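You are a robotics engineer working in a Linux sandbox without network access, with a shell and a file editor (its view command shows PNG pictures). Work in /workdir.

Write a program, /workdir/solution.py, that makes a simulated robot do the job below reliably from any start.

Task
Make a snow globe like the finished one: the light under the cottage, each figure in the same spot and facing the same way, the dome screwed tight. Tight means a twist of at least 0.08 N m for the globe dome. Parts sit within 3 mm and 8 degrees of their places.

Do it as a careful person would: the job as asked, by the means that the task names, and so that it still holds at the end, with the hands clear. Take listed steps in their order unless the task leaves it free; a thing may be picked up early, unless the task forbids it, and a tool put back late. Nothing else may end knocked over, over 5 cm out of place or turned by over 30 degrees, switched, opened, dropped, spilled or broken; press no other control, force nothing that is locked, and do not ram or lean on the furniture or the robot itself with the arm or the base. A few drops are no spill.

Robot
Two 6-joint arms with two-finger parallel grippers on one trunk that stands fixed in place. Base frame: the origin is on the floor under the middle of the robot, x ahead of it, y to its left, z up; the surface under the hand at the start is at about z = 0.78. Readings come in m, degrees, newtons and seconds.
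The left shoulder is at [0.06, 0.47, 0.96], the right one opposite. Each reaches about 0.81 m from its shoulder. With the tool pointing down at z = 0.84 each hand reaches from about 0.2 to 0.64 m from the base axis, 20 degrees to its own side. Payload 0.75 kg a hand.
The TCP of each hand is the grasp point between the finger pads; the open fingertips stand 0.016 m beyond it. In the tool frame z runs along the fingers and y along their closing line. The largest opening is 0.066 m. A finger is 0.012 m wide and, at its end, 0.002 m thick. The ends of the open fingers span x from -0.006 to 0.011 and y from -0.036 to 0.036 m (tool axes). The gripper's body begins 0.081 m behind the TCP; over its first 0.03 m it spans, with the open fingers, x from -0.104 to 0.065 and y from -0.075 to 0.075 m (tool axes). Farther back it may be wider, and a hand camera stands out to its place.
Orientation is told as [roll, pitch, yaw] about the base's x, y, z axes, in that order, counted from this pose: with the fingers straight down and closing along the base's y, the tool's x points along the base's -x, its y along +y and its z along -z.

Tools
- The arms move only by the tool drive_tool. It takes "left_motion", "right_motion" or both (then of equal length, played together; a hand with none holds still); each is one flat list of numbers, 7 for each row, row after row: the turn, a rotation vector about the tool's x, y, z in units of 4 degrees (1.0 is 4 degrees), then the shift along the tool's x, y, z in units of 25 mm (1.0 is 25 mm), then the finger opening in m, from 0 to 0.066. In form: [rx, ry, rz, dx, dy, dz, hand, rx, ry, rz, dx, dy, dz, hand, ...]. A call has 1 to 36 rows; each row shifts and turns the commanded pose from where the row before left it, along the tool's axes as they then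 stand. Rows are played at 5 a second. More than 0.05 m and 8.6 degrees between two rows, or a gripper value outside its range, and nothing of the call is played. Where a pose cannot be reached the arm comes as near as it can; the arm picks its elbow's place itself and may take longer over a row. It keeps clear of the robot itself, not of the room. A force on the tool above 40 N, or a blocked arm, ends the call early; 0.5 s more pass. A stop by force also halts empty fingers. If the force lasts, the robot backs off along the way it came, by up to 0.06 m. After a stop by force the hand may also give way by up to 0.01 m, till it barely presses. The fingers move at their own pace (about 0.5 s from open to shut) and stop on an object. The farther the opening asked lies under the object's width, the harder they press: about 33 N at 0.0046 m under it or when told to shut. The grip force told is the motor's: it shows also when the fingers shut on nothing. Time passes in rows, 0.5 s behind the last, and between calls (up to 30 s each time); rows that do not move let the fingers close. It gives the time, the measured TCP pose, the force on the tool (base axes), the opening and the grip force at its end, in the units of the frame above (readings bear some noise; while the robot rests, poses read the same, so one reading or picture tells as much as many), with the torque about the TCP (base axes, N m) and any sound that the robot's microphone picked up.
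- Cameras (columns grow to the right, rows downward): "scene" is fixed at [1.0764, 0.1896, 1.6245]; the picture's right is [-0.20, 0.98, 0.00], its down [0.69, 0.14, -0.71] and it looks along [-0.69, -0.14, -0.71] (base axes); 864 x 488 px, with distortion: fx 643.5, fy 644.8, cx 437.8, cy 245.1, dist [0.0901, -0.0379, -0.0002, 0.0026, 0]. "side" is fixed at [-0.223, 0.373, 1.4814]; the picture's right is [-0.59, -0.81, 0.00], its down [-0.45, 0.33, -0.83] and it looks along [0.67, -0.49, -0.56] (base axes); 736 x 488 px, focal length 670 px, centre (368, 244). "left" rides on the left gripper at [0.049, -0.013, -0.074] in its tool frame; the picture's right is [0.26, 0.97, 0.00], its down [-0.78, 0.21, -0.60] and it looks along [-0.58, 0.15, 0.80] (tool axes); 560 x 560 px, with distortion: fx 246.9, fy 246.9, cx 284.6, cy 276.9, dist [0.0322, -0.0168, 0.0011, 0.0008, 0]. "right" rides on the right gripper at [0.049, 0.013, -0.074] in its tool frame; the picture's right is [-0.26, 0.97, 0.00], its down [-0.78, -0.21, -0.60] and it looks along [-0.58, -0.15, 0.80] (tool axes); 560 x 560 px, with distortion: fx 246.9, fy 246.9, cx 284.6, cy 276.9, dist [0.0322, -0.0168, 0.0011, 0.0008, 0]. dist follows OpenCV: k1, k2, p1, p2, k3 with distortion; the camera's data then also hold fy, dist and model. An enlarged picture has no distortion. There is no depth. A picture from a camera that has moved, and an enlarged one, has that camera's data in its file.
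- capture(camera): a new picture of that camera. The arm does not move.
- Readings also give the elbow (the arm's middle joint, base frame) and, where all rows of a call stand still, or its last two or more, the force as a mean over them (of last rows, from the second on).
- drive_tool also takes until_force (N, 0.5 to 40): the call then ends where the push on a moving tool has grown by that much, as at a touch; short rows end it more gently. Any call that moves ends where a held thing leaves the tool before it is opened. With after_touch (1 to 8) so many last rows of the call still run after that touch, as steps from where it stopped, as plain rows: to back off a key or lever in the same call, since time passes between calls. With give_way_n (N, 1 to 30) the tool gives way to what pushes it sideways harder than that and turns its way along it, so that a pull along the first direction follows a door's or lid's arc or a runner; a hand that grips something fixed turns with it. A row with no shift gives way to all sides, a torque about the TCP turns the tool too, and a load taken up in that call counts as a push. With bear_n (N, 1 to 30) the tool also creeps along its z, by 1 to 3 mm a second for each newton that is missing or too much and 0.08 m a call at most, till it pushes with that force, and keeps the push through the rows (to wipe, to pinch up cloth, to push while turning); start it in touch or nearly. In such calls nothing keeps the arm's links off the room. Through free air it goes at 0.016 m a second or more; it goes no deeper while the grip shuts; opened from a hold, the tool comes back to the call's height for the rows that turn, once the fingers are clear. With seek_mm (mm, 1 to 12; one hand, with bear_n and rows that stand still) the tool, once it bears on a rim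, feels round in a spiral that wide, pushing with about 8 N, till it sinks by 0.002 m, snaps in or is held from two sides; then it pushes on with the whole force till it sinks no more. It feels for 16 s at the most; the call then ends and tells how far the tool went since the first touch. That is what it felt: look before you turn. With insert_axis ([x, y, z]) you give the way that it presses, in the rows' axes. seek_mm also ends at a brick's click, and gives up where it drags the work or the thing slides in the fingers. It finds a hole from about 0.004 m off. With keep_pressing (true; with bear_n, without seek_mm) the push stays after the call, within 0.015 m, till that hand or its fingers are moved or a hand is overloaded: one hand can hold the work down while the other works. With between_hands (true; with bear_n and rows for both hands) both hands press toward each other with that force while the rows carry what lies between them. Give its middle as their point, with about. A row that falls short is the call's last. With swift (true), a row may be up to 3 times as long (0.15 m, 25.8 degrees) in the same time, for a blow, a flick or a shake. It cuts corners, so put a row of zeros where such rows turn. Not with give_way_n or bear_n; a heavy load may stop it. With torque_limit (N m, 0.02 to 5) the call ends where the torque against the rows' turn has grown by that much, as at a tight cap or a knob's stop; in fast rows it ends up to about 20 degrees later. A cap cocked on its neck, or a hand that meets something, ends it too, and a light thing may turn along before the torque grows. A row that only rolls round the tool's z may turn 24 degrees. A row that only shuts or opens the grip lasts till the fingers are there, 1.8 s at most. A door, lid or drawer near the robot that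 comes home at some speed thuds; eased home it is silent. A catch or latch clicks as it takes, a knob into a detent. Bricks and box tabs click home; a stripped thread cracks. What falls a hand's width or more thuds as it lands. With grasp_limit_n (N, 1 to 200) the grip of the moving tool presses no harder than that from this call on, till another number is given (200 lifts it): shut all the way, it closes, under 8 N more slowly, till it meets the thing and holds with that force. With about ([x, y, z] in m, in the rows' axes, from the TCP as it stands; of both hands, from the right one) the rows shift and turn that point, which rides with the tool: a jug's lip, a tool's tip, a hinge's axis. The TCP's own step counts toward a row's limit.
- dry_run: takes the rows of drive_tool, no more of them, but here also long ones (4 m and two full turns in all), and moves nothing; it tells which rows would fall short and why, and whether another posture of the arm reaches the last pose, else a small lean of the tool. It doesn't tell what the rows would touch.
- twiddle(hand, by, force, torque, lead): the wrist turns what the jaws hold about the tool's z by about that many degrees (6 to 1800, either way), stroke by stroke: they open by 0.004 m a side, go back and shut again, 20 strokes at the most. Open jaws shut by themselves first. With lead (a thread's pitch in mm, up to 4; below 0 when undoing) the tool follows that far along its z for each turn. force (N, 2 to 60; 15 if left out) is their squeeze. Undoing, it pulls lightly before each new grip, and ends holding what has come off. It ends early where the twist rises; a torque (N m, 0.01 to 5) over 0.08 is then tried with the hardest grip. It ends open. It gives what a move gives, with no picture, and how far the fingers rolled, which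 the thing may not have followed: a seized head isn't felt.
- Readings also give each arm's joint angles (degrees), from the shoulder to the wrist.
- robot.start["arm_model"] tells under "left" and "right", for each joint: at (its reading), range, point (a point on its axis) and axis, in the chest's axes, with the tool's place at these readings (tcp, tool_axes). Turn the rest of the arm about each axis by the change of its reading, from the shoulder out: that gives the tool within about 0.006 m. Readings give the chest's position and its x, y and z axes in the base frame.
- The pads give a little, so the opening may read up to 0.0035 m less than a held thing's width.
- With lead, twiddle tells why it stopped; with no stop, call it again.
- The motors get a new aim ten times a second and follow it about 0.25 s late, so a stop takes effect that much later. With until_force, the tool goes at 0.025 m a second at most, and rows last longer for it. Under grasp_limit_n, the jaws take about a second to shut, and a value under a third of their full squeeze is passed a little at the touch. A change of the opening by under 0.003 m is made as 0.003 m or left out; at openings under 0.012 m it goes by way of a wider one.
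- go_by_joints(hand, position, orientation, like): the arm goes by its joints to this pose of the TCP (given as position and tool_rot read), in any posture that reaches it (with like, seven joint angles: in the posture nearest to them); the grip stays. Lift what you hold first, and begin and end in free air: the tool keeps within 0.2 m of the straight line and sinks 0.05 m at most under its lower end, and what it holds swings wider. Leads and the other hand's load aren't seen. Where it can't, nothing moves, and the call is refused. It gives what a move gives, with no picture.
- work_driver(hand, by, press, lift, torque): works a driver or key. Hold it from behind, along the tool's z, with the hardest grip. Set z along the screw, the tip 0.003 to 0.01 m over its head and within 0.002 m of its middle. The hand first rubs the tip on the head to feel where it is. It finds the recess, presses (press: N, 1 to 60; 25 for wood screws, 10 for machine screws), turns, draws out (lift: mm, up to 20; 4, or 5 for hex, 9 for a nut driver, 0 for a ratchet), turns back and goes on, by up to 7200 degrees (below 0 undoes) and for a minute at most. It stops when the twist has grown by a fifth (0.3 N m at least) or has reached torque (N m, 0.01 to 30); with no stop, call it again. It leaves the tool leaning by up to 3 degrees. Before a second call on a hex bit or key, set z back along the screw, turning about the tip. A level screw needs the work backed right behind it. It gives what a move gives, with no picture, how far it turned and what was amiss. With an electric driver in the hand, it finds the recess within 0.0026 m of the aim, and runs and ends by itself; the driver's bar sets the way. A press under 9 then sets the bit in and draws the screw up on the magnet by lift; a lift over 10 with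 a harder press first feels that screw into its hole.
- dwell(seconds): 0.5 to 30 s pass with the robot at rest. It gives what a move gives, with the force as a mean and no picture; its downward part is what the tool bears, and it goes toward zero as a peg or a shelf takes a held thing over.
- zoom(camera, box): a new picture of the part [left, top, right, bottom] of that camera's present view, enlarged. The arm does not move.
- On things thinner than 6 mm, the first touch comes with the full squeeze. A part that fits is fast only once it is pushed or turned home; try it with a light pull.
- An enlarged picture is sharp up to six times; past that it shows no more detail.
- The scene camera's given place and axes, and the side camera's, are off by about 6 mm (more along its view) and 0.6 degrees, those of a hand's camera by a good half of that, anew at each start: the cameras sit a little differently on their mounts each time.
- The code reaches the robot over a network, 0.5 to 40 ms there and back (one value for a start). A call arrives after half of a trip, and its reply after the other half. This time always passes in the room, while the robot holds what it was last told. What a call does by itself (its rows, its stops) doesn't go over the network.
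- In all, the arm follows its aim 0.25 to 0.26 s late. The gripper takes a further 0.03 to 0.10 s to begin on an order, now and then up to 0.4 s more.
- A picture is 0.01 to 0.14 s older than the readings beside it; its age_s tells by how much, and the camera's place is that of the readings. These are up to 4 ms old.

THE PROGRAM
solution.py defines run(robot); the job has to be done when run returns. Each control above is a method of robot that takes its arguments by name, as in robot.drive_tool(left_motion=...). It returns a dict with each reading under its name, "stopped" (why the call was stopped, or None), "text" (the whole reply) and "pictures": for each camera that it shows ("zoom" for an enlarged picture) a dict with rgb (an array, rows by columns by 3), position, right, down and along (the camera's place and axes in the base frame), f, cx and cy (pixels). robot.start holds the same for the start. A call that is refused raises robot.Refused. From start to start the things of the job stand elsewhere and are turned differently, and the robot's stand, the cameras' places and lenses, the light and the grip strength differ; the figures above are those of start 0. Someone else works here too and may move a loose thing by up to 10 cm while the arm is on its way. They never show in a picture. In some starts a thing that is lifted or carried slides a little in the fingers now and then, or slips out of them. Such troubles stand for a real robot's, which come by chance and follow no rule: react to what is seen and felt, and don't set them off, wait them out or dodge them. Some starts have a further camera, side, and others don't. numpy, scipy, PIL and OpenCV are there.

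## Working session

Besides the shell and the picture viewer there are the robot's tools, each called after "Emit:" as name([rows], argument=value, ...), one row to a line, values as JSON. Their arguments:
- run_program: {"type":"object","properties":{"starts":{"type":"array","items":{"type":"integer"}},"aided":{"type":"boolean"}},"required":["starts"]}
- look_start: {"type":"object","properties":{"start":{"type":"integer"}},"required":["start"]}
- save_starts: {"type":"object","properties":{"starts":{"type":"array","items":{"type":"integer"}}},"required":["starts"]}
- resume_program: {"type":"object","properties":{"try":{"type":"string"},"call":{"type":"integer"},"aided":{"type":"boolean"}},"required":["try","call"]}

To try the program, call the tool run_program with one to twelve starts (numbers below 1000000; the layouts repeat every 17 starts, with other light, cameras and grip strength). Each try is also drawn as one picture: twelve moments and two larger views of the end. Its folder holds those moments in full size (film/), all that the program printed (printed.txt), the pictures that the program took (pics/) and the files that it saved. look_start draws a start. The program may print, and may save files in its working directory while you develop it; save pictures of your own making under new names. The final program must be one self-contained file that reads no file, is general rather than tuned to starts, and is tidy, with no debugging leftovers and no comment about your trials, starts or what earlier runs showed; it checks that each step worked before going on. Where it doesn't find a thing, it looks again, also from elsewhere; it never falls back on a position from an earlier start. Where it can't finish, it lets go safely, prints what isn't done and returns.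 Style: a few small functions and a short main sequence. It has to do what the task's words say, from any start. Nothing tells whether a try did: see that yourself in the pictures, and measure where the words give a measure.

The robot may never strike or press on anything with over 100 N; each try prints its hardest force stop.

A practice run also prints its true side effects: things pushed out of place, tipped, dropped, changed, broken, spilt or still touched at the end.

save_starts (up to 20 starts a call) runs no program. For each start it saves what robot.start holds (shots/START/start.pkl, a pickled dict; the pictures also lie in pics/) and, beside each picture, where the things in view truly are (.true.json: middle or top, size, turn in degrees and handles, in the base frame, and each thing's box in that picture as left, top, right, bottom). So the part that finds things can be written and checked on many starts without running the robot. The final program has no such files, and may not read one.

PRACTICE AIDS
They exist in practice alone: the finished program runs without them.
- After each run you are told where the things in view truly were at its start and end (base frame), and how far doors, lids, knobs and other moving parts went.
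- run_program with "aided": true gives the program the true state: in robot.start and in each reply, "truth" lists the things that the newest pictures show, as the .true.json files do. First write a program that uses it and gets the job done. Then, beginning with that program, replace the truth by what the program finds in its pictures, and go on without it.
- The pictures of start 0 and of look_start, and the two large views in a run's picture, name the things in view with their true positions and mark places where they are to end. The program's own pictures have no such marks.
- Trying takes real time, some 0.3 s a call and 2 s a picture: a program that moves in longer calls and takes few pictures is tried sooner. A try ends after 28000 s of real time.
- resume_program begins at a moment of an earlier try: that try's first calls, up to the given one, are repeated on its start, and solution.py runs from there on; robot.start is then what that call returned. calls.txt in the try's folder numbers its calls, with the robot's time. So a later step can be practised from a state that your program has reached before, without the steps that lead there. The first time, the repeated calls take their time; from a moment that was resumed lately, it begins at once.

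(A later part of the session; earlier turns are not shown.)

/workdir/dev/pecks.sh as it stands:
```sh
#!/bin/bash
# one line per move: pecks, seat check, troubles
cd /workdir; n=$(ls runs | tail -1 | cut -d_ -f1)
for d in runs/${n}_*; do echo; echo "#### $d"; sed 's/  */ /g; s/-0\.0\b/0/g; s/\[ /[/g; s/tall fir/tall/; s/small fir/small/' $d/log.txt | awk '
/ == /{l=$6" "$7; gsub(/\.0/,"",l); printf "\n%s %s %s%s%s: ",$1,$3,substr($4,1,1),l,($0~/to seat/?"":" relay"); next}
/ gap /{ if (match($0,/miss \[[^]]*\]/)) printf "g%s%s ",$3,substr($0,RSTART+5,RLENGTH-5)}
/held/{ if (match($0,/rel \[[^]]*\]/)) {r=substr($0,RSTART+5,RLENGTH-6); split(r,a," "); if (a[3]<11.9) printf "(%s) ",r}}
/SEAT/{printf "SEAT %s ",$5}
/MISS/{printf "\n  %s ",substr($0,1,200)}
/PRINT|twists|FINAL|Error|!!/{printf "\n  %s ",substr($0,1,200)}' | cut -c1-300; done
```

```bash
cd /workdir && dev/pecks.sh | grep -v twists
```

```text
#### runs/045_start213

9 light l[9 10] relay: g14.6[0.1 -0.3 0.4] 
88 light r[0 1]: 
   121 PRINT Trying again: the light is not where it was 
126 light r[10 10]: g14.4[0.2 -0.1 0.3] (-0.2 -0.1 11.1) (2.0 1.1 5.8) (-0.9 -0.6 5.7) (-0.3 0.1 -0.4) SEAT 0.69 
210 cottage l[40 40]: 
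   224 PRINT Trying again: the cottage is not where it was 
229 cottage l[40 40]: g30.5[0.1 0.5 -0.4] 
   293 !! stopped in row 9 (left hand): the force on the tool passed its limit at 40 N (the readings are from after the stop); the commanded pose is now the measured one 
   296 PRINT Trying again: the left arm was stopped: stopped in row 9 (left hand): the force on the tool passed its limit at 40 N (the readings are from after the stop); the commanded pose is now the me 
337 cottage l[20 20] relay: g36.7[0.1 0.6 0.3] 
409 cottage r[10 9]: 
   423 PRINT Trying again: the cottage faces the other way 
429 cottage r[11 9]: g36.8[-0.2 0.6 1.2] (1.0 -0.8 2.8) (-0.1 -1.0 0.1) SEAT 0.78 
507 deer l[30 30]: g7.6[-0.4 0.4 1.8] (-0.9 -0.4 8.5) (-0.1 0.1 0.4) SEAT 0.75 
573 small r[10 10]: g20.2[0.1 -0.8 -0.7] (0.1 -0.2 2.5) (0.4 -0.1 0.3) SEAT 0.73 
641 lantern l[-30 -30]: g12.3[-0.2 -0.3 1.3] (2.0 2.8 8.6) (-0.2 5.2 10.2) (-0.5 -0.5 7.3) (0.1 0.4 -1.0) SEAT 0.87 
745 tall l[30 30]: g24.5[0.0 -0.6 0.7] (-0.6 -0.6 3.1) (-0.5 -0.5 0.0) SEAT 0.62 
812 dome r[20 20]: g24.9[0.5 0.4 -0.8] (0.3 -0.3 6.9) (0.3 -0.3 7.0) SEAT 0.39 g24.8[0.8 -0.5 0.7] 
   1017 PRINT The snow globe is finished. 
   1017 FINAL lig ok cot ok tal ok sma ok dee ok lan ok dom ok plinth [0.451, -0.102] -85.0 

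#### runs/045_start214

9 light l[40 40]: g14.4[-0.6 -0.1 0.8] (-2.4 1.0 11.7) (-2.8 0.0 6.8) (4.4 -2.4 6.7) (1.1 1.0 6.1) (1.2 0.2 4.7) (-1.8 2.0 6.3) (0.9 -2.8 5.7) (6.3 -1.3 6.4) (-1.3 4.7 9.5) (-3.1 -1.5 7.1) (2.8 0.9 7.0) (-2.4 0.2 7.1) (3.7 1.2 7.1) (1.4 2.0 6.8) (-1.1 -6.2 7.2) (3.5 -9.1 0.6) (4.3 -8.7 0.5) 
   234 PRINT Trying again: the light does not go into its place 
278 light l[40 40]: g14.4[3.0 1.0 2.4] (0.1 1.2 10.9) (1.3 -0.1 6.3) (0.9 -1.4 -0.5) SEAT 0.75 
364 cottage r[19 20]: g36.7[-0.5 -0.7 -2.8] (2.0 0.6 2.6) (0.4 0.6 -0.9) (0.4 0.5 -1.0) SEAT 0.72 
467 deer r[10 10]: g7.4[0.0 -0.6 -0.5] (-0.1 0.3 2.0) (0 0.3 0.6) SEAT 0.64 
532 small r[10 10]: g20.7[-0.3 0.1 -1.6] (-0.3 0.5 2.7) (-0.6 0.6 0.1) SEAT 0.74 
599 lantern r[30 30]: g12.5[1.3 1.2 1.7] (0.2 0.0 2.9) (0.2 0.1 -0.3) SEAT 0.80 
677 tall r[20 20]: g24.2[-1.8 -2.6 -1.8] (0.1 0.2 2.4) (0.5 0.6 -0.1) SEAT 0.78 
750 dome r[11 10]: g24.2[-0.8 0.2 0.2] (0.0 -2.9 9.7) (1.7 1.0 9.8) (-0.4 0 6.8) (-0.4 0 7.0) SEAT 0.50 g24.2[0.3 0.1 -0.5] 
   960 PRINT The snow globe is finished. 
   960 FINAL lig ok cot ok tal ok sma ok dee ok lan ok dom ok plinth [0.325, -0.2] 4.0 

#### runs/045_start215

9 light l[20 20]: g14.5[-0.2 -0.4 -0.4] (0.1 -0.2 3.1) (1.6 0.1 -0.4) SEAT 0.61 
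99 cottage l[19 20]: 
   113 PRINT Trying again: the cottage faces the other way 
118 cottage l[19 20]: g30.7[0.2 0.0 2.2] (-0.9 -0.2 10.0) (-0.2 -0.2 -0.4) (-0.1 -0.1 -0.5) SEAT 0.62 
190 deer l[20 20]: g7.6[0.5 -0.2 -0.1] (-0.8 0.4 3.1) (-0.4 0.3 0.3) SEAT 0.70 
249 small l[30 30] relay: g20.5[0.3 0 0] 
303 small r[10 10]: g20.6[-0.4 0.5 -0.8] (-0.9 -2.4 9.5) 
   366 PRINT Trying again: the small has turned too far between the fingers (3.0 -0.3 8.1) (-2.2 -0.8 8.8) (-0.7 -0.1 5.8) (0.6 -1.7 -0.7) SEAT 0.75 
441 lantern l[10 10]: g12.5[0.3 0.9 0.8] (0 -0.4 4.0) (0.6 -0.2 -0.9) SEAT 0.79 
509 tall l[20 20]: g24.5[0.3 0.0 1.7] (-0.4 -0.6 2.9) (0.8 0.6 0.0) SEAT 0.75 
568 dome r[10 10]: g24.8[-0.2 0.1 0.8] (0.7 1.8 10.2) (0.2 -0.3 7.5) (0.2 -0.3 7.0) SEAT 0.53 g24.7[2.3 -0.8 -0.1] 
   825 PRINT The snow globe is finished. 
   825 FINAL lig ok cot ok tal ok sma ok dee ok lan ok dom ok plinth [0.35, -0.045] -79.0 

#### runs/045_start216

9 light r[9 9]: g14.5[0.1 -0.4 -1.6] (1.1 -3.1 6.7) (-0.4 0.5 1.7) (0.0 0.0 0.2) SEAT 0.69 
107 cottage r[10 10]: 
   131 PRINT Trying again: the cottage is not where it was 
138 cottage r[20 20]: g36.8[0.7 0.4 0.7] (-0.5 -0.7 10.0) (-0.5 -1.6 -0.2) (-0.5 -1.4 -0.3) SEAT 0.89 
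221 deer l[9 10] relay: g7.4[-1.1 -1.2 1.2] 
302 deer r[10 10]: g7.4[-0.2 -0.2 -0.9] (0.4 0.4 8.2) (0.0 0.6 3.0) SEAT 0.64 
361 small r[-19 -20]: g20.2[0.6 0.2 1.0] (-0.4 0.1 3.3) (0.2 -0.1 0.6) SEAT 0.58 
434 lantern l[11 10] relay: g12.4[-0.4 0.3 0.1] 
485 lantern r[20 20]: g12.4[0.6 -0.7 0.2] (-3.1 0.7 9.1) (0.5 0 6.0) (0.0 0.3 0) SEAT 0.89 
576 tall r[29 30]: g24.5[-0.2 -0.5 -1.2] (-0.6 -0.6 3.4) (0.2 -0.1 0) SEAT 0.81 
647 dome r[20 20]: g24.6[0.3 -0.2 -0.6] (2.9 -2.1 6.6) (2.3 -2.3 5.2) (-1.0 -0.5 7.8) (2.8 1.5 7.1) (2.4 3.4 0.1) (2.2 3.4 -0.1) 
   788 PRINT Trying again: the plinth is not where it was 
   863 SURVEY v110 pli MISS38 | dom 52 0.448,-0.102,1 | pli MISS8 | pli MISS9 | pli MISS33 | pli MISS14 
   863 PRINT Trying again: the dome or the plinth is nowhere to be seen 
   926 SURVEY v115 pli MISS10 | pli MISS8 | pli MISS9 | pli MISS32 | pli MISS14 
   926 PRINT Trying again: the dome or the plinth is nowhere to be seen 
   991 SURVEY v120 pli MISS10 | pli MISS8 | pli MISS9 | pli MISS33 | pli MISS11 
   991 PRINT Trying again: the dome or the plinth is nowhere to be seen 
   1058 SURVEY v125 pli MISS10 | pli MISS8 | pli MISS9 | pli MISS33 | pli MISS14 
   1058 PRINT Trying again: the dome or the plinth is nowhere to be seen 
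   1122 SURVEY v130 pli MISS10 | pli MISS9 | pli MISS9 | pli MISS33 | pli MISS14 
   1122 PRINT Trying again: the dome or the plinth is nowhere to be seen 
   1191 SURVEY v135 pli MISS10 | pli MISS9 | pli MISS9 | pli MISS33 | pli MISS14 
   1191 PRINT Trying again: the dome or the plinth is nowhere to be seen 
   1264 SURVEY v140 pli MISS10 | pli MISS9 | pli MISS9 | pli MISS32 | pli MISS14 
   1264 PRINT Trying again: the dome or the plinth is nowhere to be seen 
```

```bash
cd /workdir; ls; ls src dev | head -100; wc -l src/*.py; ls runs | tail -20
```

```text
dev
pics
runs
shots
solution.py
src
start0
dev:
__pycache__
build.py
cam0.py
col.pkl
collect.py
core.py
core_old.py
data.py
dv.py
ed.py
emu.py
ex.py
full.py
harness.py
hd.py
kin.pkl
last.sh
lib0.py
m1.png
m3.png
mont.py
pecks.sh
plot.py
res.sh
shapes0.py
sol_aided.py
sv.py
t1.py
t10.py
t11.py
t12.py
t13.py
t14.py
t15.py
t16.py
t17.py
t18.py
t19.py
t2.py
t20.py
t21.py
t22.py
t23.py
t24.py
t25.py
t25b.py
t26.py
t27.py
t28.py
t29.py
t3.py
t30.py
t31.py
t31b.py
t31c.py
t32.py
t32b.py
t33.py
t34.py
t35.py
t36.py
t4.py
t5.py
t6.py
t7.py
t8.py
t9.py
truth.txt
v.png
x1.py
x2.py

src:
a_geom.py
b_view.py
c_kin.py
d_arm.py
e_plan.py
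f_bench.py
g_skills.py
h_main.py
  190 src/a_geom.py
  201 src/b_view.py
   34 src/c_kin.py
  158 src/d_arm.py
  161 src/e_plan.py
  195 src/f_bench.py
  265 src/g_skills.py
   76 src/h_main.py
 1280 total
041_start208
041_start219
042_start204
042_start209
042_start210
042_start211
042_start213
042_start214
043_start204
043_start209
043_start210
043_start211
044_start211
044_start213
044_start214
044_start215
045_start213
045_start214
045_start215
045_start216
```

```bash
cd /workdir; cat src/a_geom.py src/b_view.py
```

```text
import collections
import copy
import itertools
import operator

import cv2
import numpy as np
from scipy.spatial import ConvexHull
from scipy.spatial.transform import Rotation

MM, TABLE = 0.001, 0.78
X, Y, Z = np.eye(3)
inv = np.linalg.inv
norm = np.linalg.norm
first = operator.itemgetter(0)


# ---------------------------------------------------------------- poses (4 x 4 matrices)

def pose(p=(0, 0, 0), R=np.eye(3)):
    T = np.eye(4)
    T[:3, :3], T[:3, 3] = R, p
    return T


def turn(axis, degrees):
    return pose(R=cv2.Rodrigues(np.radians(degrees) * np.asarray(axis, float))[0])


def raised(T, height):
    return pose(height * Z) @ T


def rotvec(T):
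    return Rotation.from_matrix(T[:3, :3]).as_rotvec()


def place(T, points):
    return points @ T[:3, :3].T + T[:3, 3]


def unit(v):
    return v / (norm(v, axis=-1, keepdims=True) + 1e-12)


def nudged(T, step):
    """T shifted by step[:3] and turned about its own origin by step[3:], in outer axes."""
    return pose(T[:3, 3] + step[:3], cv2.Rodrigues(np.array(step[3:], float))[0] @ T[:3, :3])


def step_to(A, B):
    return np.r_[B[:3, 3] - A[:3, 3], rotvec(B @ inv(A))]


def angle(a, b):
    return np.degrees(np.arccos(np.clip(unit(a) @ unit(b), -1, 1)))


def heading(v):
    return np.degrees(np.arctan2(v[1], v[0]))


# ---------------------------------------------------------------- shapes

class Shape:
    """A body made of convex pieces (colour, corners in mm), with points along its edges."""

    def __init__(self, *pieces, spacing=0.8):
        self.pieces, self.planes, rows = pieces, [], []
        for k, (_, corners) in enumerate(pieces):
            hull = ConvexHull(np.array(corners, float) * MM)
            faces = hull.equations
            self.planes.append(faces[np.unique(faces.round(5), axis=0, return_index=True)[1]])
            for i, c in itertools.product(range(len(faces)), range(3)):
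                j = hull.neighbors[i, c]
                if j > i and faces[i, :3] @ faces[j, :3] < 0.99999:
                    a, b = hull.points[np.delete(hull.simplices[i], c)]
                    n = max(1, round(norm(b - a) / (spacing * MM)))
                    rows += [[*(a + (b - a) * (s + 0.5) / n), *unit(b - a), *faces[i, :3], *faces[j, :3], k]
                             for s in range(n)]
        rows = np.array(rows)
        colours = np.array([colour for colour, _ in pieces])[rows[:, 12].astype(int)]
        seam = np.zeros(len(rows), bool)
        for (colour, _), planes in zip(pieces, self.planes):
            for one, other in (rows[:, 6:9], rows[:, 9:12]), (rows[:, 9:12], rows[:, 6:9]):
                seam |= (colours == colour) & (depth(planes, rows[:, :3] + (0.4 * one - 0.1 * other) * MM) < 0)
        self.points, self.along, self.left, self.right = np.split(rows[~seam, :12], 4, axis=1)
        self.colours = colours[~seam]
        self.corners = np.vstack([corners for _, corners in pieces]) * MM
        self.middle = (self.corners.min(0) + self.corners.max(0)) / 2
        self.radius = norm(self.corners - self.middle, axis=1).max()

    def hides(self, eye, points):
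        """Which of the points (own frame) cannot be seen from the eye."""
        hidden = np.zeros(len(points), bool)
        for planes in self.planes:
            start = planes[:, :3] @ eye[:, None] + planes[:, 3:] + 0.03 * MM
            rate = planes[:, :3] @ (points - eye).T
            at = -start / np.where(abs(rate) < 1e-12, 1e-12, rate)
            hidden |= np.where(rate < 0, at, 0).max(0) < np.where(rate >= 0, at, 1).min(0).clip(max=1)
        return hidden

    def outline(self, T, eye, others=()):
        """The visible edges at pose T: points, outward and lengthwise directions, colours, and which are creases."""
        own_eye = place(inv(T), eye)
        ray = self.points - own_eye
        a, b = (ray * self.left).sum(1), (ray * self.right).sum(1)
        crease = (a < 0) & (b < 0) & ((self.left * self.right).sum(1) < 0.75)
        keep = np.flatnonzero((a * b < 0) | crease)
        keep = keep[~self.hides(own_eye, self.points[keep])]
        for shape, U in others:
            keep = keep[~shape.hides(place(inv(U), eye), place(inv(U) @ T, self.points[keep]))]
        out = unit(np.cross(self.along[keep], ray[keep]))
        out *= np.sign((out * (self.left + self.right)[keep]).sum(1) + 1e-9)[:, None]
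        return (place(T, self.points[keep]), out @ T[:3, :3].T, self.along[keep] @ T[:3, :3].T,
                self.colours[keep], crease[keep])


def depth(planes, points):
    """Roughly how far the points lie outside a convex piece (below 0: inside)."""
    return (points @ planes[:, :3].T + planes[:, 3]).max(-1)


def lathe(*rings, at=(0, 0), sides=36):
    a = np.linspace(0, 2 * np.pi, sides, endpoint=False)
    return np.vstack([np.c_[at[0] + r * np.cos(a), at[1] + r * np.sin(a), z + 0 * a] for r, z in rings])


def hoop(inner, outer, height, sides=48):
    corners = lathe((inner, 0), (inner, height), (outer, 0), (outer, height), sides=sides).reshape(4, sides, 3)
    return [corners[:, [k - 1, k]].reshape(-1, 3) for k in range(sides)]


def box(xs, ys, zs):
    return np.array(list(itertools.product(xs, ys, zs)))


def slab(half, *xz):
    return np.array([(x, y, z) for x, z in xz for y in (-half, half)])


def fir(*tiers):
    return Shape(("tan", lathe((3.2, 0), (4, 0.8), (4, 9.5))), ("tan", lathe((8, 9.5), (8, 19.5))),
                 *[("green", lathe((r, z), (r, z + 3), (top_r, top_z))) for r, z, top_r, top_z in tiers])


FINGER = np.array([[16, 0, 9.3, 0, 1.85], [-25, -14.5, 17.7, 3.9, 19.3], [-75, -22, 34, 3, 32]])  # z, x span, y span


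def fingers(gap, stages=2):
    """The two fingers in the tool's frame; with one stage, only their well-known outer ends."""
    cuts = [[box((a, b), side * (gap / MM / 2 + np.array([c, d])), [z]) for z, a, b, c, d in FINGER] for side in (-1, 1)]
    return Shape(*[("black", np.vstack(cut[k:k + 2])) for cut in cuts for k in range(stages)], spacing=stages ** 4)


DEER_SIDE = [
    [(-11.4, 13.3), (-8.4, 13.3), (-7.7, 24.3), (-10.5, 24.3)], [(-6.4, 13.3), (-3.6, 13.3), (-4.1, 24.3), (-6.7, 24.3)],
    [(1.2, 13.3), (4.1, 13.3), (4.3, 24.3), (1.6, 24.3)], [(6.5, 13.3), (9.3, 13.3), (8.3, 24.3), (5.5, 24.3)],
    [(-10.5, 24.1), (8.3, 24.3), (9.5, 28.8), (8.8, 31.1), (4.6, 33.2), (-7.7, 32.8), (-10.7, 30.3), (-11.3, 27.8)],
    [(4.6, 33.2), (7.3, 39.6), (10.3, 40), (10.7, 35.6), (8.8, 31.1)],
    [(10.3, 40), (14.7, 38.8), (15.5, 36.9), (14.2, 35.1), (10.7, 35.6)],
    [(3.8, 46.5), (4.9, 47.1), (8.7, 40.8), (7.3, 39.6)], [(11.1, 46.6), (12.3, 46.1), (10.3, 40), (8.7, 40.8)],
    [(-14, 32.7), (-13, 33.9), (-9.4, 31.8), (-11, 29.8)]]
SHAPES = {
    "light": Shape(("pale", lathe((7.2, 0), (8, 0.8), (8, 16))), ("yellow", lathe((4, 16), (4, 21), (2, 24)))),
    "cottage": Shape(("red", box((-18, 18), (-14, 14), (0, 26))),
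                     ("white", np.vstack([box((-19, 19), (-16, 16), (26, 26.4)), box((-19, 19), [0], [41])]))),
    "tall fir": fir((12.9, 19.5, 7.05, 38.17), (10.57, 38.17, 4.56, 56.83), (7.69, 56.83, 0.7, 75.5)),
    "small fir": fir((10.91, 19.5, 5.95, 30.83), (8.93, 30.83, 3.87, 42.17), (6.55, 42.17, 0.6, 53.5)),
    "lantern": Shape(("black", lathe((3.2, 0), (4, 0.8), (4, 9.5))), ("black", lathe((7, 9.5), (7, 17.5), (3, 20.5))),
                     ("black", lathe((3, 20.5), (3, 48.5))), ("yellow", lathe((6, 48.5), (6, 57.5))),
                     ("black", lathe((7, 57.5), (7, 59.5), (1, 65.5)))),
    "deer": Shape(("brown", box((-7, 7), (-4, 4), (0, 9.5))), ("brown", box((-13, 13), (-4, 4), (9.5, 13.4))),
                  *[("brown", slab(4, *corners)) for corners in DEER_SIDE]),
    "board": Shape(("wood", box((-85, 85), (-62.5, 62.5), (0, 16))), spacing=3),
    "dome": Shape(*[("gold", arc) for arc in hoop(55.6, 60, 11.2)],
                  ("gold", lathe((13.1, 123.4), (13.1, 137.3), (7, 141))), spacing=2),
    "plinth": Shape(("red", lathe((66, 0), (66, 5), sides=72)), ("red", lathe((63, 5), (63, 10), (61, 25), sides=72)),
                    ("white", lathe((54.05, 35.9), (54.05, 36), sides=72)),
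                    *[("hole", lathe((4.25, 36), (4.25, 36.02), at=at, sides=24)) for at in ((-36, 8), (36, 8), (22, -30))],
                    ("hole", box((-21.25, -6.75), (-32.25, -23.75), (36, 36.02))),
                    ("white", box((-18.4, 18.4), (7.6, 36.4), (36, 36.02))), spacing=1.5),
}
SEATS = {  # where each part's foot belongs in the plinth's frame, as in the finished globe
    "light": (0, 22, 25), "cottage": (0, 22, 32), "tall fir": (-36, 8, 26.5), "small fir": (36, 8, 26.5),
    "deer": (-14, -28, 26.5), "lantern": (22, -30, 26.5), "dome": (0, 0, 25)}
RIMS = {"light": 7, "cottage": 4, "dome": 11}      # how deep each goes into the plinth (mm); pegs go 9.5 mm deep
THREAD, PITCH = 6.5 * MM, 4 * MM                   # how high above its seat the loose dome rests, and its way in one turn
SHAPES["sample"] = Shape(*SHAPES["plinth"].pieces[:2], ("gold", lathe((60, 25), (60, 36.2), sides=48)),
                         ("white", lathe((54, 36.2), (54, 36.3))), ("gold", SHAPES["dome"].pieces[-1][1] + 25 * Z), spacing=2)


# ---------------------------------------------------------------- pictures and pose fitting

TINTS = {  # ln(red / green), ln(blue / green), how far each may be off, and the range of brightness
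    "white": (0, 0, 0.08, 0.1, 110, 999), "pale": (0, 0, 0.08, 0.1, 40, 999),
    "black": (0.04, -0.03, 0.18, 0.2, 1, 110), "hole": (0, 0, 9, 9, 1, 170),
    "red": (0.95, -0.03, 0.55, 0.2, 25, 999), "green": (-0.42, -0.33, 0.27, 0.26, 9, 999),
    "yellow": (0.12, -0.72, 0.16, 0.33, 80, 999), "gold": (0.15, -0.6, 0.16, 0.35, 45, 999),
    "tan": (0.13, -0.26, 0.12, 0.15, 45, 999), "pane": (0.1, -0.56, 0.18, 0.42, 60, 999),
    "brown": (0.3, -0.32, 0.26, 0.33, 9, 175), "wood": (0.2, -0.34, 0.12, 0.2, 55, 999)}


class View:
    """One picture with its camera, whose pose is `frame`."""

    def __init__(self, picture):
        self.rgb = cv2.GaussianBlur(np.asarray(picture["rgb"], np.float32), (0, 0), 0.7)
        self.frame = pose(picture["position"], np.c_[picture["right"], picture["down"], picture["along"]])
        self.f = np.array([picture["f"], picture.get("fy", picture["f"])])
        self.centre = np.array([picture["cx"], picture["cy"]])
        self.k1, self.k2 = picture.get("dist", (0, 0))[:2]
        self.size = np.array(self.rgb.shape[1::-1])
        self.tints = {}

    @property
    def eye(self):
        return self.frame[:3, 3]

    def pixels(self, points):
        x, y, z = np.tensordot(self.frame[:3, :3], points - self.eye, (0, -1))
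        z = z.clip(0.005)
        r = ((x * x + y * y) / (z * z)).clip(max=3)
        scale = (1 + self.k1 * r + self.k2 * r * r) / z
        return np.stack([self.centre[0] + self.f[0] * scale * x, self.centre[1] + self.f[1] * scale * y], -1)

    def pixel_size(self, point):
        return max((point - self.eye) @ self.frame[:3, 2], 0.02) / self.f[0]

    def shows(self, points, margin=2):
        uv = self.pixels(points)
        return ((uv > margin) & (uv < self.size - 1 - margin)).all(-1)

    def sample(self, image, points, border=cv2.BORDER_CONSTANT):
        """The image's values at a two-dimensional array of points in space."""
        uv = self.pixels(points).astype(np.float32) - 0.5
        return cv2.remap(image, uv[..., 0], uv[..., 1], cv2.INTER_LINEAR, borderMode=border)

    def tint(self, colour):
        """For each pixel: how well it suits the colour (0 to 1), and its own colour on a scale where 1 is a clear step."""
        if colour not in self.tints:
            u, v, du, dv, dark, bright = TINTS[colour]
            r, g, b = np.log(self.rgb + 8).transpose(2, 0, 1)
            light = self.rgb.max(2) + 1
            miss = ((r - g - u) / du) ** 2 + ((b - g - v) / dv) ** 2
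            suits = 1 / (1 + miss ** 3 + (dark / light) ** 8 + (light / bright) ** 8)
            self.tints[colour] = np.dstack([suits, np.sqrt(self.rgb) / 3])
        return self.tints[colour]


def enlarged(robot, camera, view, points, margin):
    """A new picture of the part of the camera's view that holds the points, with a margin (m) round them."""
    uv = view.pixels(points).clip(0, view.size)
    span = np.ptp(uv, axis=0) + 2 * margin / view.pixel_size(points.mean(0))
    half = view.size * np.clip((span / view.size).max(), 1 / 6, 1) / 2
    centre = ((uv.min(0) + uv.max(0)) / 2).clip(half, view.size - half)
    return robot.zoom(camera=camera, box=np.r_[centre - half, centre + half].round().tolist())["pictures"]["zoom"]


def pasted(pictures, size, scale):
    """One view, enlarged by scale, made of several pictures of the same camera."""
    whole = {key: value * scale if key in ("f", "cx", "cy") else value for key, value in pictures[0].items()}
    canvas = np.zeros((round(size[1] * scale), round(size[0] * scale), 3), np.uint8)
    for part in pictures:
        s = whole["f"] / part["f"]
        shift = [whole[c] - s * part[c] + (s - 1) / 2 for c in ("cx", "cy")]
        cv2.warpAffine(part["rgb"], np.c_[s * np.eye(2), shift], canvas.shape[1::-1], canvas, borderMode=cv2.BORDER_TRANSPARENT)
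    return View({**whole, "rgb": canvas})


def grid(reach, step, a=X, b=Y):
    s = np.arange(-round(reach / step), round(reach / step) + 1) * step
    return (s[:, None, None] * a + s[:, None] * b).reshape(-1, 3)


def match(view, shape, poses, shifts, grain, others=()):
    """Of all the poses, each shifted in all the ways, the one whose outline best parts its colours from the rest."""
    best = 0.0, poses[0]
    for T in poses:
        points, out, _, colours, crease = shape.outline(T, view.eye, others)
        score, total = np.zeros(len(shifts)), 0
        for colour in set(colours[~crease]):
            k = np.flatnonzero((colours == colour) & ~crease)
            weight, k = min(len(k), 40) ** 0.5, k[::len(k) // 40 + 1]
            inner, outer = (view.sample(view.tint(colour), points[k] + s * out[k] + shifts[:, None]) for s in (-grain, grain))
            contrast = np.sqrt((inner - outer) ** 2 @ np.ones(4, np.float32)).clip(max=1)
            score += weight * np.log(0.02 + (inner[..., 0] * (0.2 + 0.8 * contrast)).mean(1))
            total += weight
        if total and np.exp(score.max() / total) > best[0]:
            best = np.exp(score.max() / total), pose(shifts[score.argmax()]) @ T
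    return best


def edge_candidates(view, outline, reach):
    """For each outline point, offsets (m) of the picture's edges across it, and how well each suits."""
    points, out, along, colours, crease = outline
    pixel = view.pixel_size(points.mean(0))
    n = int(np.clip(reach / pixel, 4, 80)) + 3
    offsets = np.arange(-n, n + 1) * pixel
    across = points[:, None] + out[:, None] * offsets[:, None]
    rgb = np.mean([view.sample(view.rgb, across + s * pixel * along[:, None], cv2.BORDER_REPLICATE) for s in (-1.5, 0, 1.5)], 0)
    slope = norm(rgb[:, 2:] - rgb[:, :-2], axis=2) / np.sqrt(rgb[:, 1:-1].mean(2) + 20)
    before, mid, after = slope[:, 1:-3], slope[:, 2:-2], slope[:, 3:-1]
    shift = 0.5 * (before - after) / np.minimum(before - 2 * mid + after, -1e-6)
    sharp = (mid - 0.5 * (slope[:, :-4] + slope[:, 4:])).clip(0) * ((mid > before) & (mid >= after))
    tint = np.zeros(across.shape[:2])
    for colour in set(colours):
        tint[colours == colour] = view.sample(view.tint(colour), across[colours == colour])[..., 0]
    inner, outer = tint[:, :-6], tint[:, 6:]
    suits = np.where(crease[:, None], np.maximum(inner, outer), inner * (1 - 0.3 * outer))
    return offsets[3:-3] + pixel * shift.clip(-0.5, 0.5), sharp ** 2 / (sharp ** 2 + 0.3 ** 2) * (0.1 + 0.9 * suits), pixel


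def refine(view, shape, T, spread, reach=2 * MM, others=()):
    """Fit the shape's pose to the picture's edges. `spread` is how far T may be off (mm x 3, degrees x 3).
    Gives the pose and the share of its outline that was found."""
    start, share = T, 0.0
    prior = np.diag((np.array(spread) * np.r_[MM, MM, MM, np.radians([1, 1, 1])]) ** -2.0)
    for width in reach * np.array([1, 0.6, 0.3, 0.12, 0.05]):
        outline = shape.outline(T, view.eye, others)
        outline = [a[view.shows(outline[0])] for a in outline]
        points, out, crease = outline[0], outline[1], outline[4]
        if (~crease).sum() < 12:
            return start, 0.0
        offsets, weight, pixel = edge_candidates(view, outline, 2 * width)
        J = np.c_[out, np.cross(points - T[:3, 3], out)]
        step, drift = np.zeros(6), step_to(start, T)
        for sigma in np.maximum(width * np.linspace(0.7, 0.35, 6), 0.8 * pixel):
            w = weight * np.exp(-0.5 * ((offsets - (J @ step)[:, None]) / sigma) ** 2)
            w /= (w.sum(1, keepdims=True) + 0.15) * (sigma + 0.1 * MM) ** 2 * len(points) / 100
            step = np.linalg.solve(J.T @ (J * w.sum(1)[:, None]) + prior, J.T @ (w * offsets).sum(1) - prior @ drift)
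        T = nudged(T, step)
        near = abs(offsets - (J @ step)[:, None]) < pixel + 0.15 * MM
        share = (weight * near).max(1)[~crease].mean()
    return T, share


def support(view, shape, T, others):
    """How well the picture bears out a pose: the length of the edges that are found in it, times their share."""
    outline = shape.outline(T, view.eye, others)
    if len(outline[0]) < 3:
        return 0.0
    offsets, weight, pixel = edge_candidates(view, outline, 0)
    lengths = norm(np.cross(outline[2], unit(outline[0] - view.eye)), axis=1)
    return ((weight * (abs(offsets) < pixel + 0.15 * MM)).max(1) @ lengths) ** 2 / lengths.sum()


# ---------------------------------------------------------------- finding things

Kind = collections.namedtuple("Kind", "colour grain yaws lying")
KINDS = {  # telling colour, search step, yaws to try, and how else it may lie (turns about its x and y)
    "plinth": Kind("white", 2.5 * MM, range(0, 360, 6), []),
    "sample": Kind("gold", 2.5 * MM, [0], []),
    "dome": Kind("gold", 2.5 * MM, [0], []),
    "board": Kind("wood", 3 * MM, range(0, 180, 6), []),
    "cottage": Kind("red", 1.5 * MM, range(0, 180, 10), [(137.4, 0), (85.6, 0), (0, 87.8)]),
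    "tall fir": Kind("green", 1.5 * MM, [0], [(0, 97.1)]),
    "small fir": Kind("green", 1.5 * MM, [0], [(0, 99.9)]),
    "lantern": Kind("yellow", 1.2 * MM, [0], [(0, 90)]),
    "deer": Kind("brown", 1.2 * MM, range(0, 360, 10), [(90, 0), (-90, 0)]),
    "light": Kind("yellow", 1.2 * MM, [0], [(0, 90)])}


def resting(name, xy, level, lying=(0, 0), yaw=0):
    """The pose of a thing that rests at this level with its middle over xy."""
    T = turn(Z, yaw) @ turn(X, lying[0]) @ turn(Y, lying[1])
    corners = place(T, SHAPES[name].corners)
    return pose([*(xy - place(T, SHAPES[name].middle)[:2]), level - corners[:, 2].min()]) @ T


def facing(view, T):
    """The cottage's pose, turned so that its window is on the side where it is seen; None if no long wall tells."""
    for U in (T, T @ turn(Z, 180)):
        window = place(U, np.array([7, -14, 14]) * MM + grid(4 * MM, MM, X, Z))
        if unit(window[0] - view.eye) @ U[:3, 1] > 0.22:
            pane, wall = (view.sample(view.tint(colour), window[None])[..., 0].mean() for colour in ("pane", "red"))
            if pane > 0.3 or wall > 0.6:
                return U if pane > 0.3 else U @ turn(Z, 180)
    return None


def faced(name, view, T):
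    """A thing's pose, put right if it is the cottage and the view shows it the other way round."""
    U = facing(view, T) if name == "cottage" else None
    return T if U is None else U


def spun(name, T, degrees):
    """The thing's pose turned about the upright through its middle."""
    middle = place(T, SHAPES[name].middle)
    return pose(middle) @ turn(Z, degrees) @ pose(-middle) @ T
```

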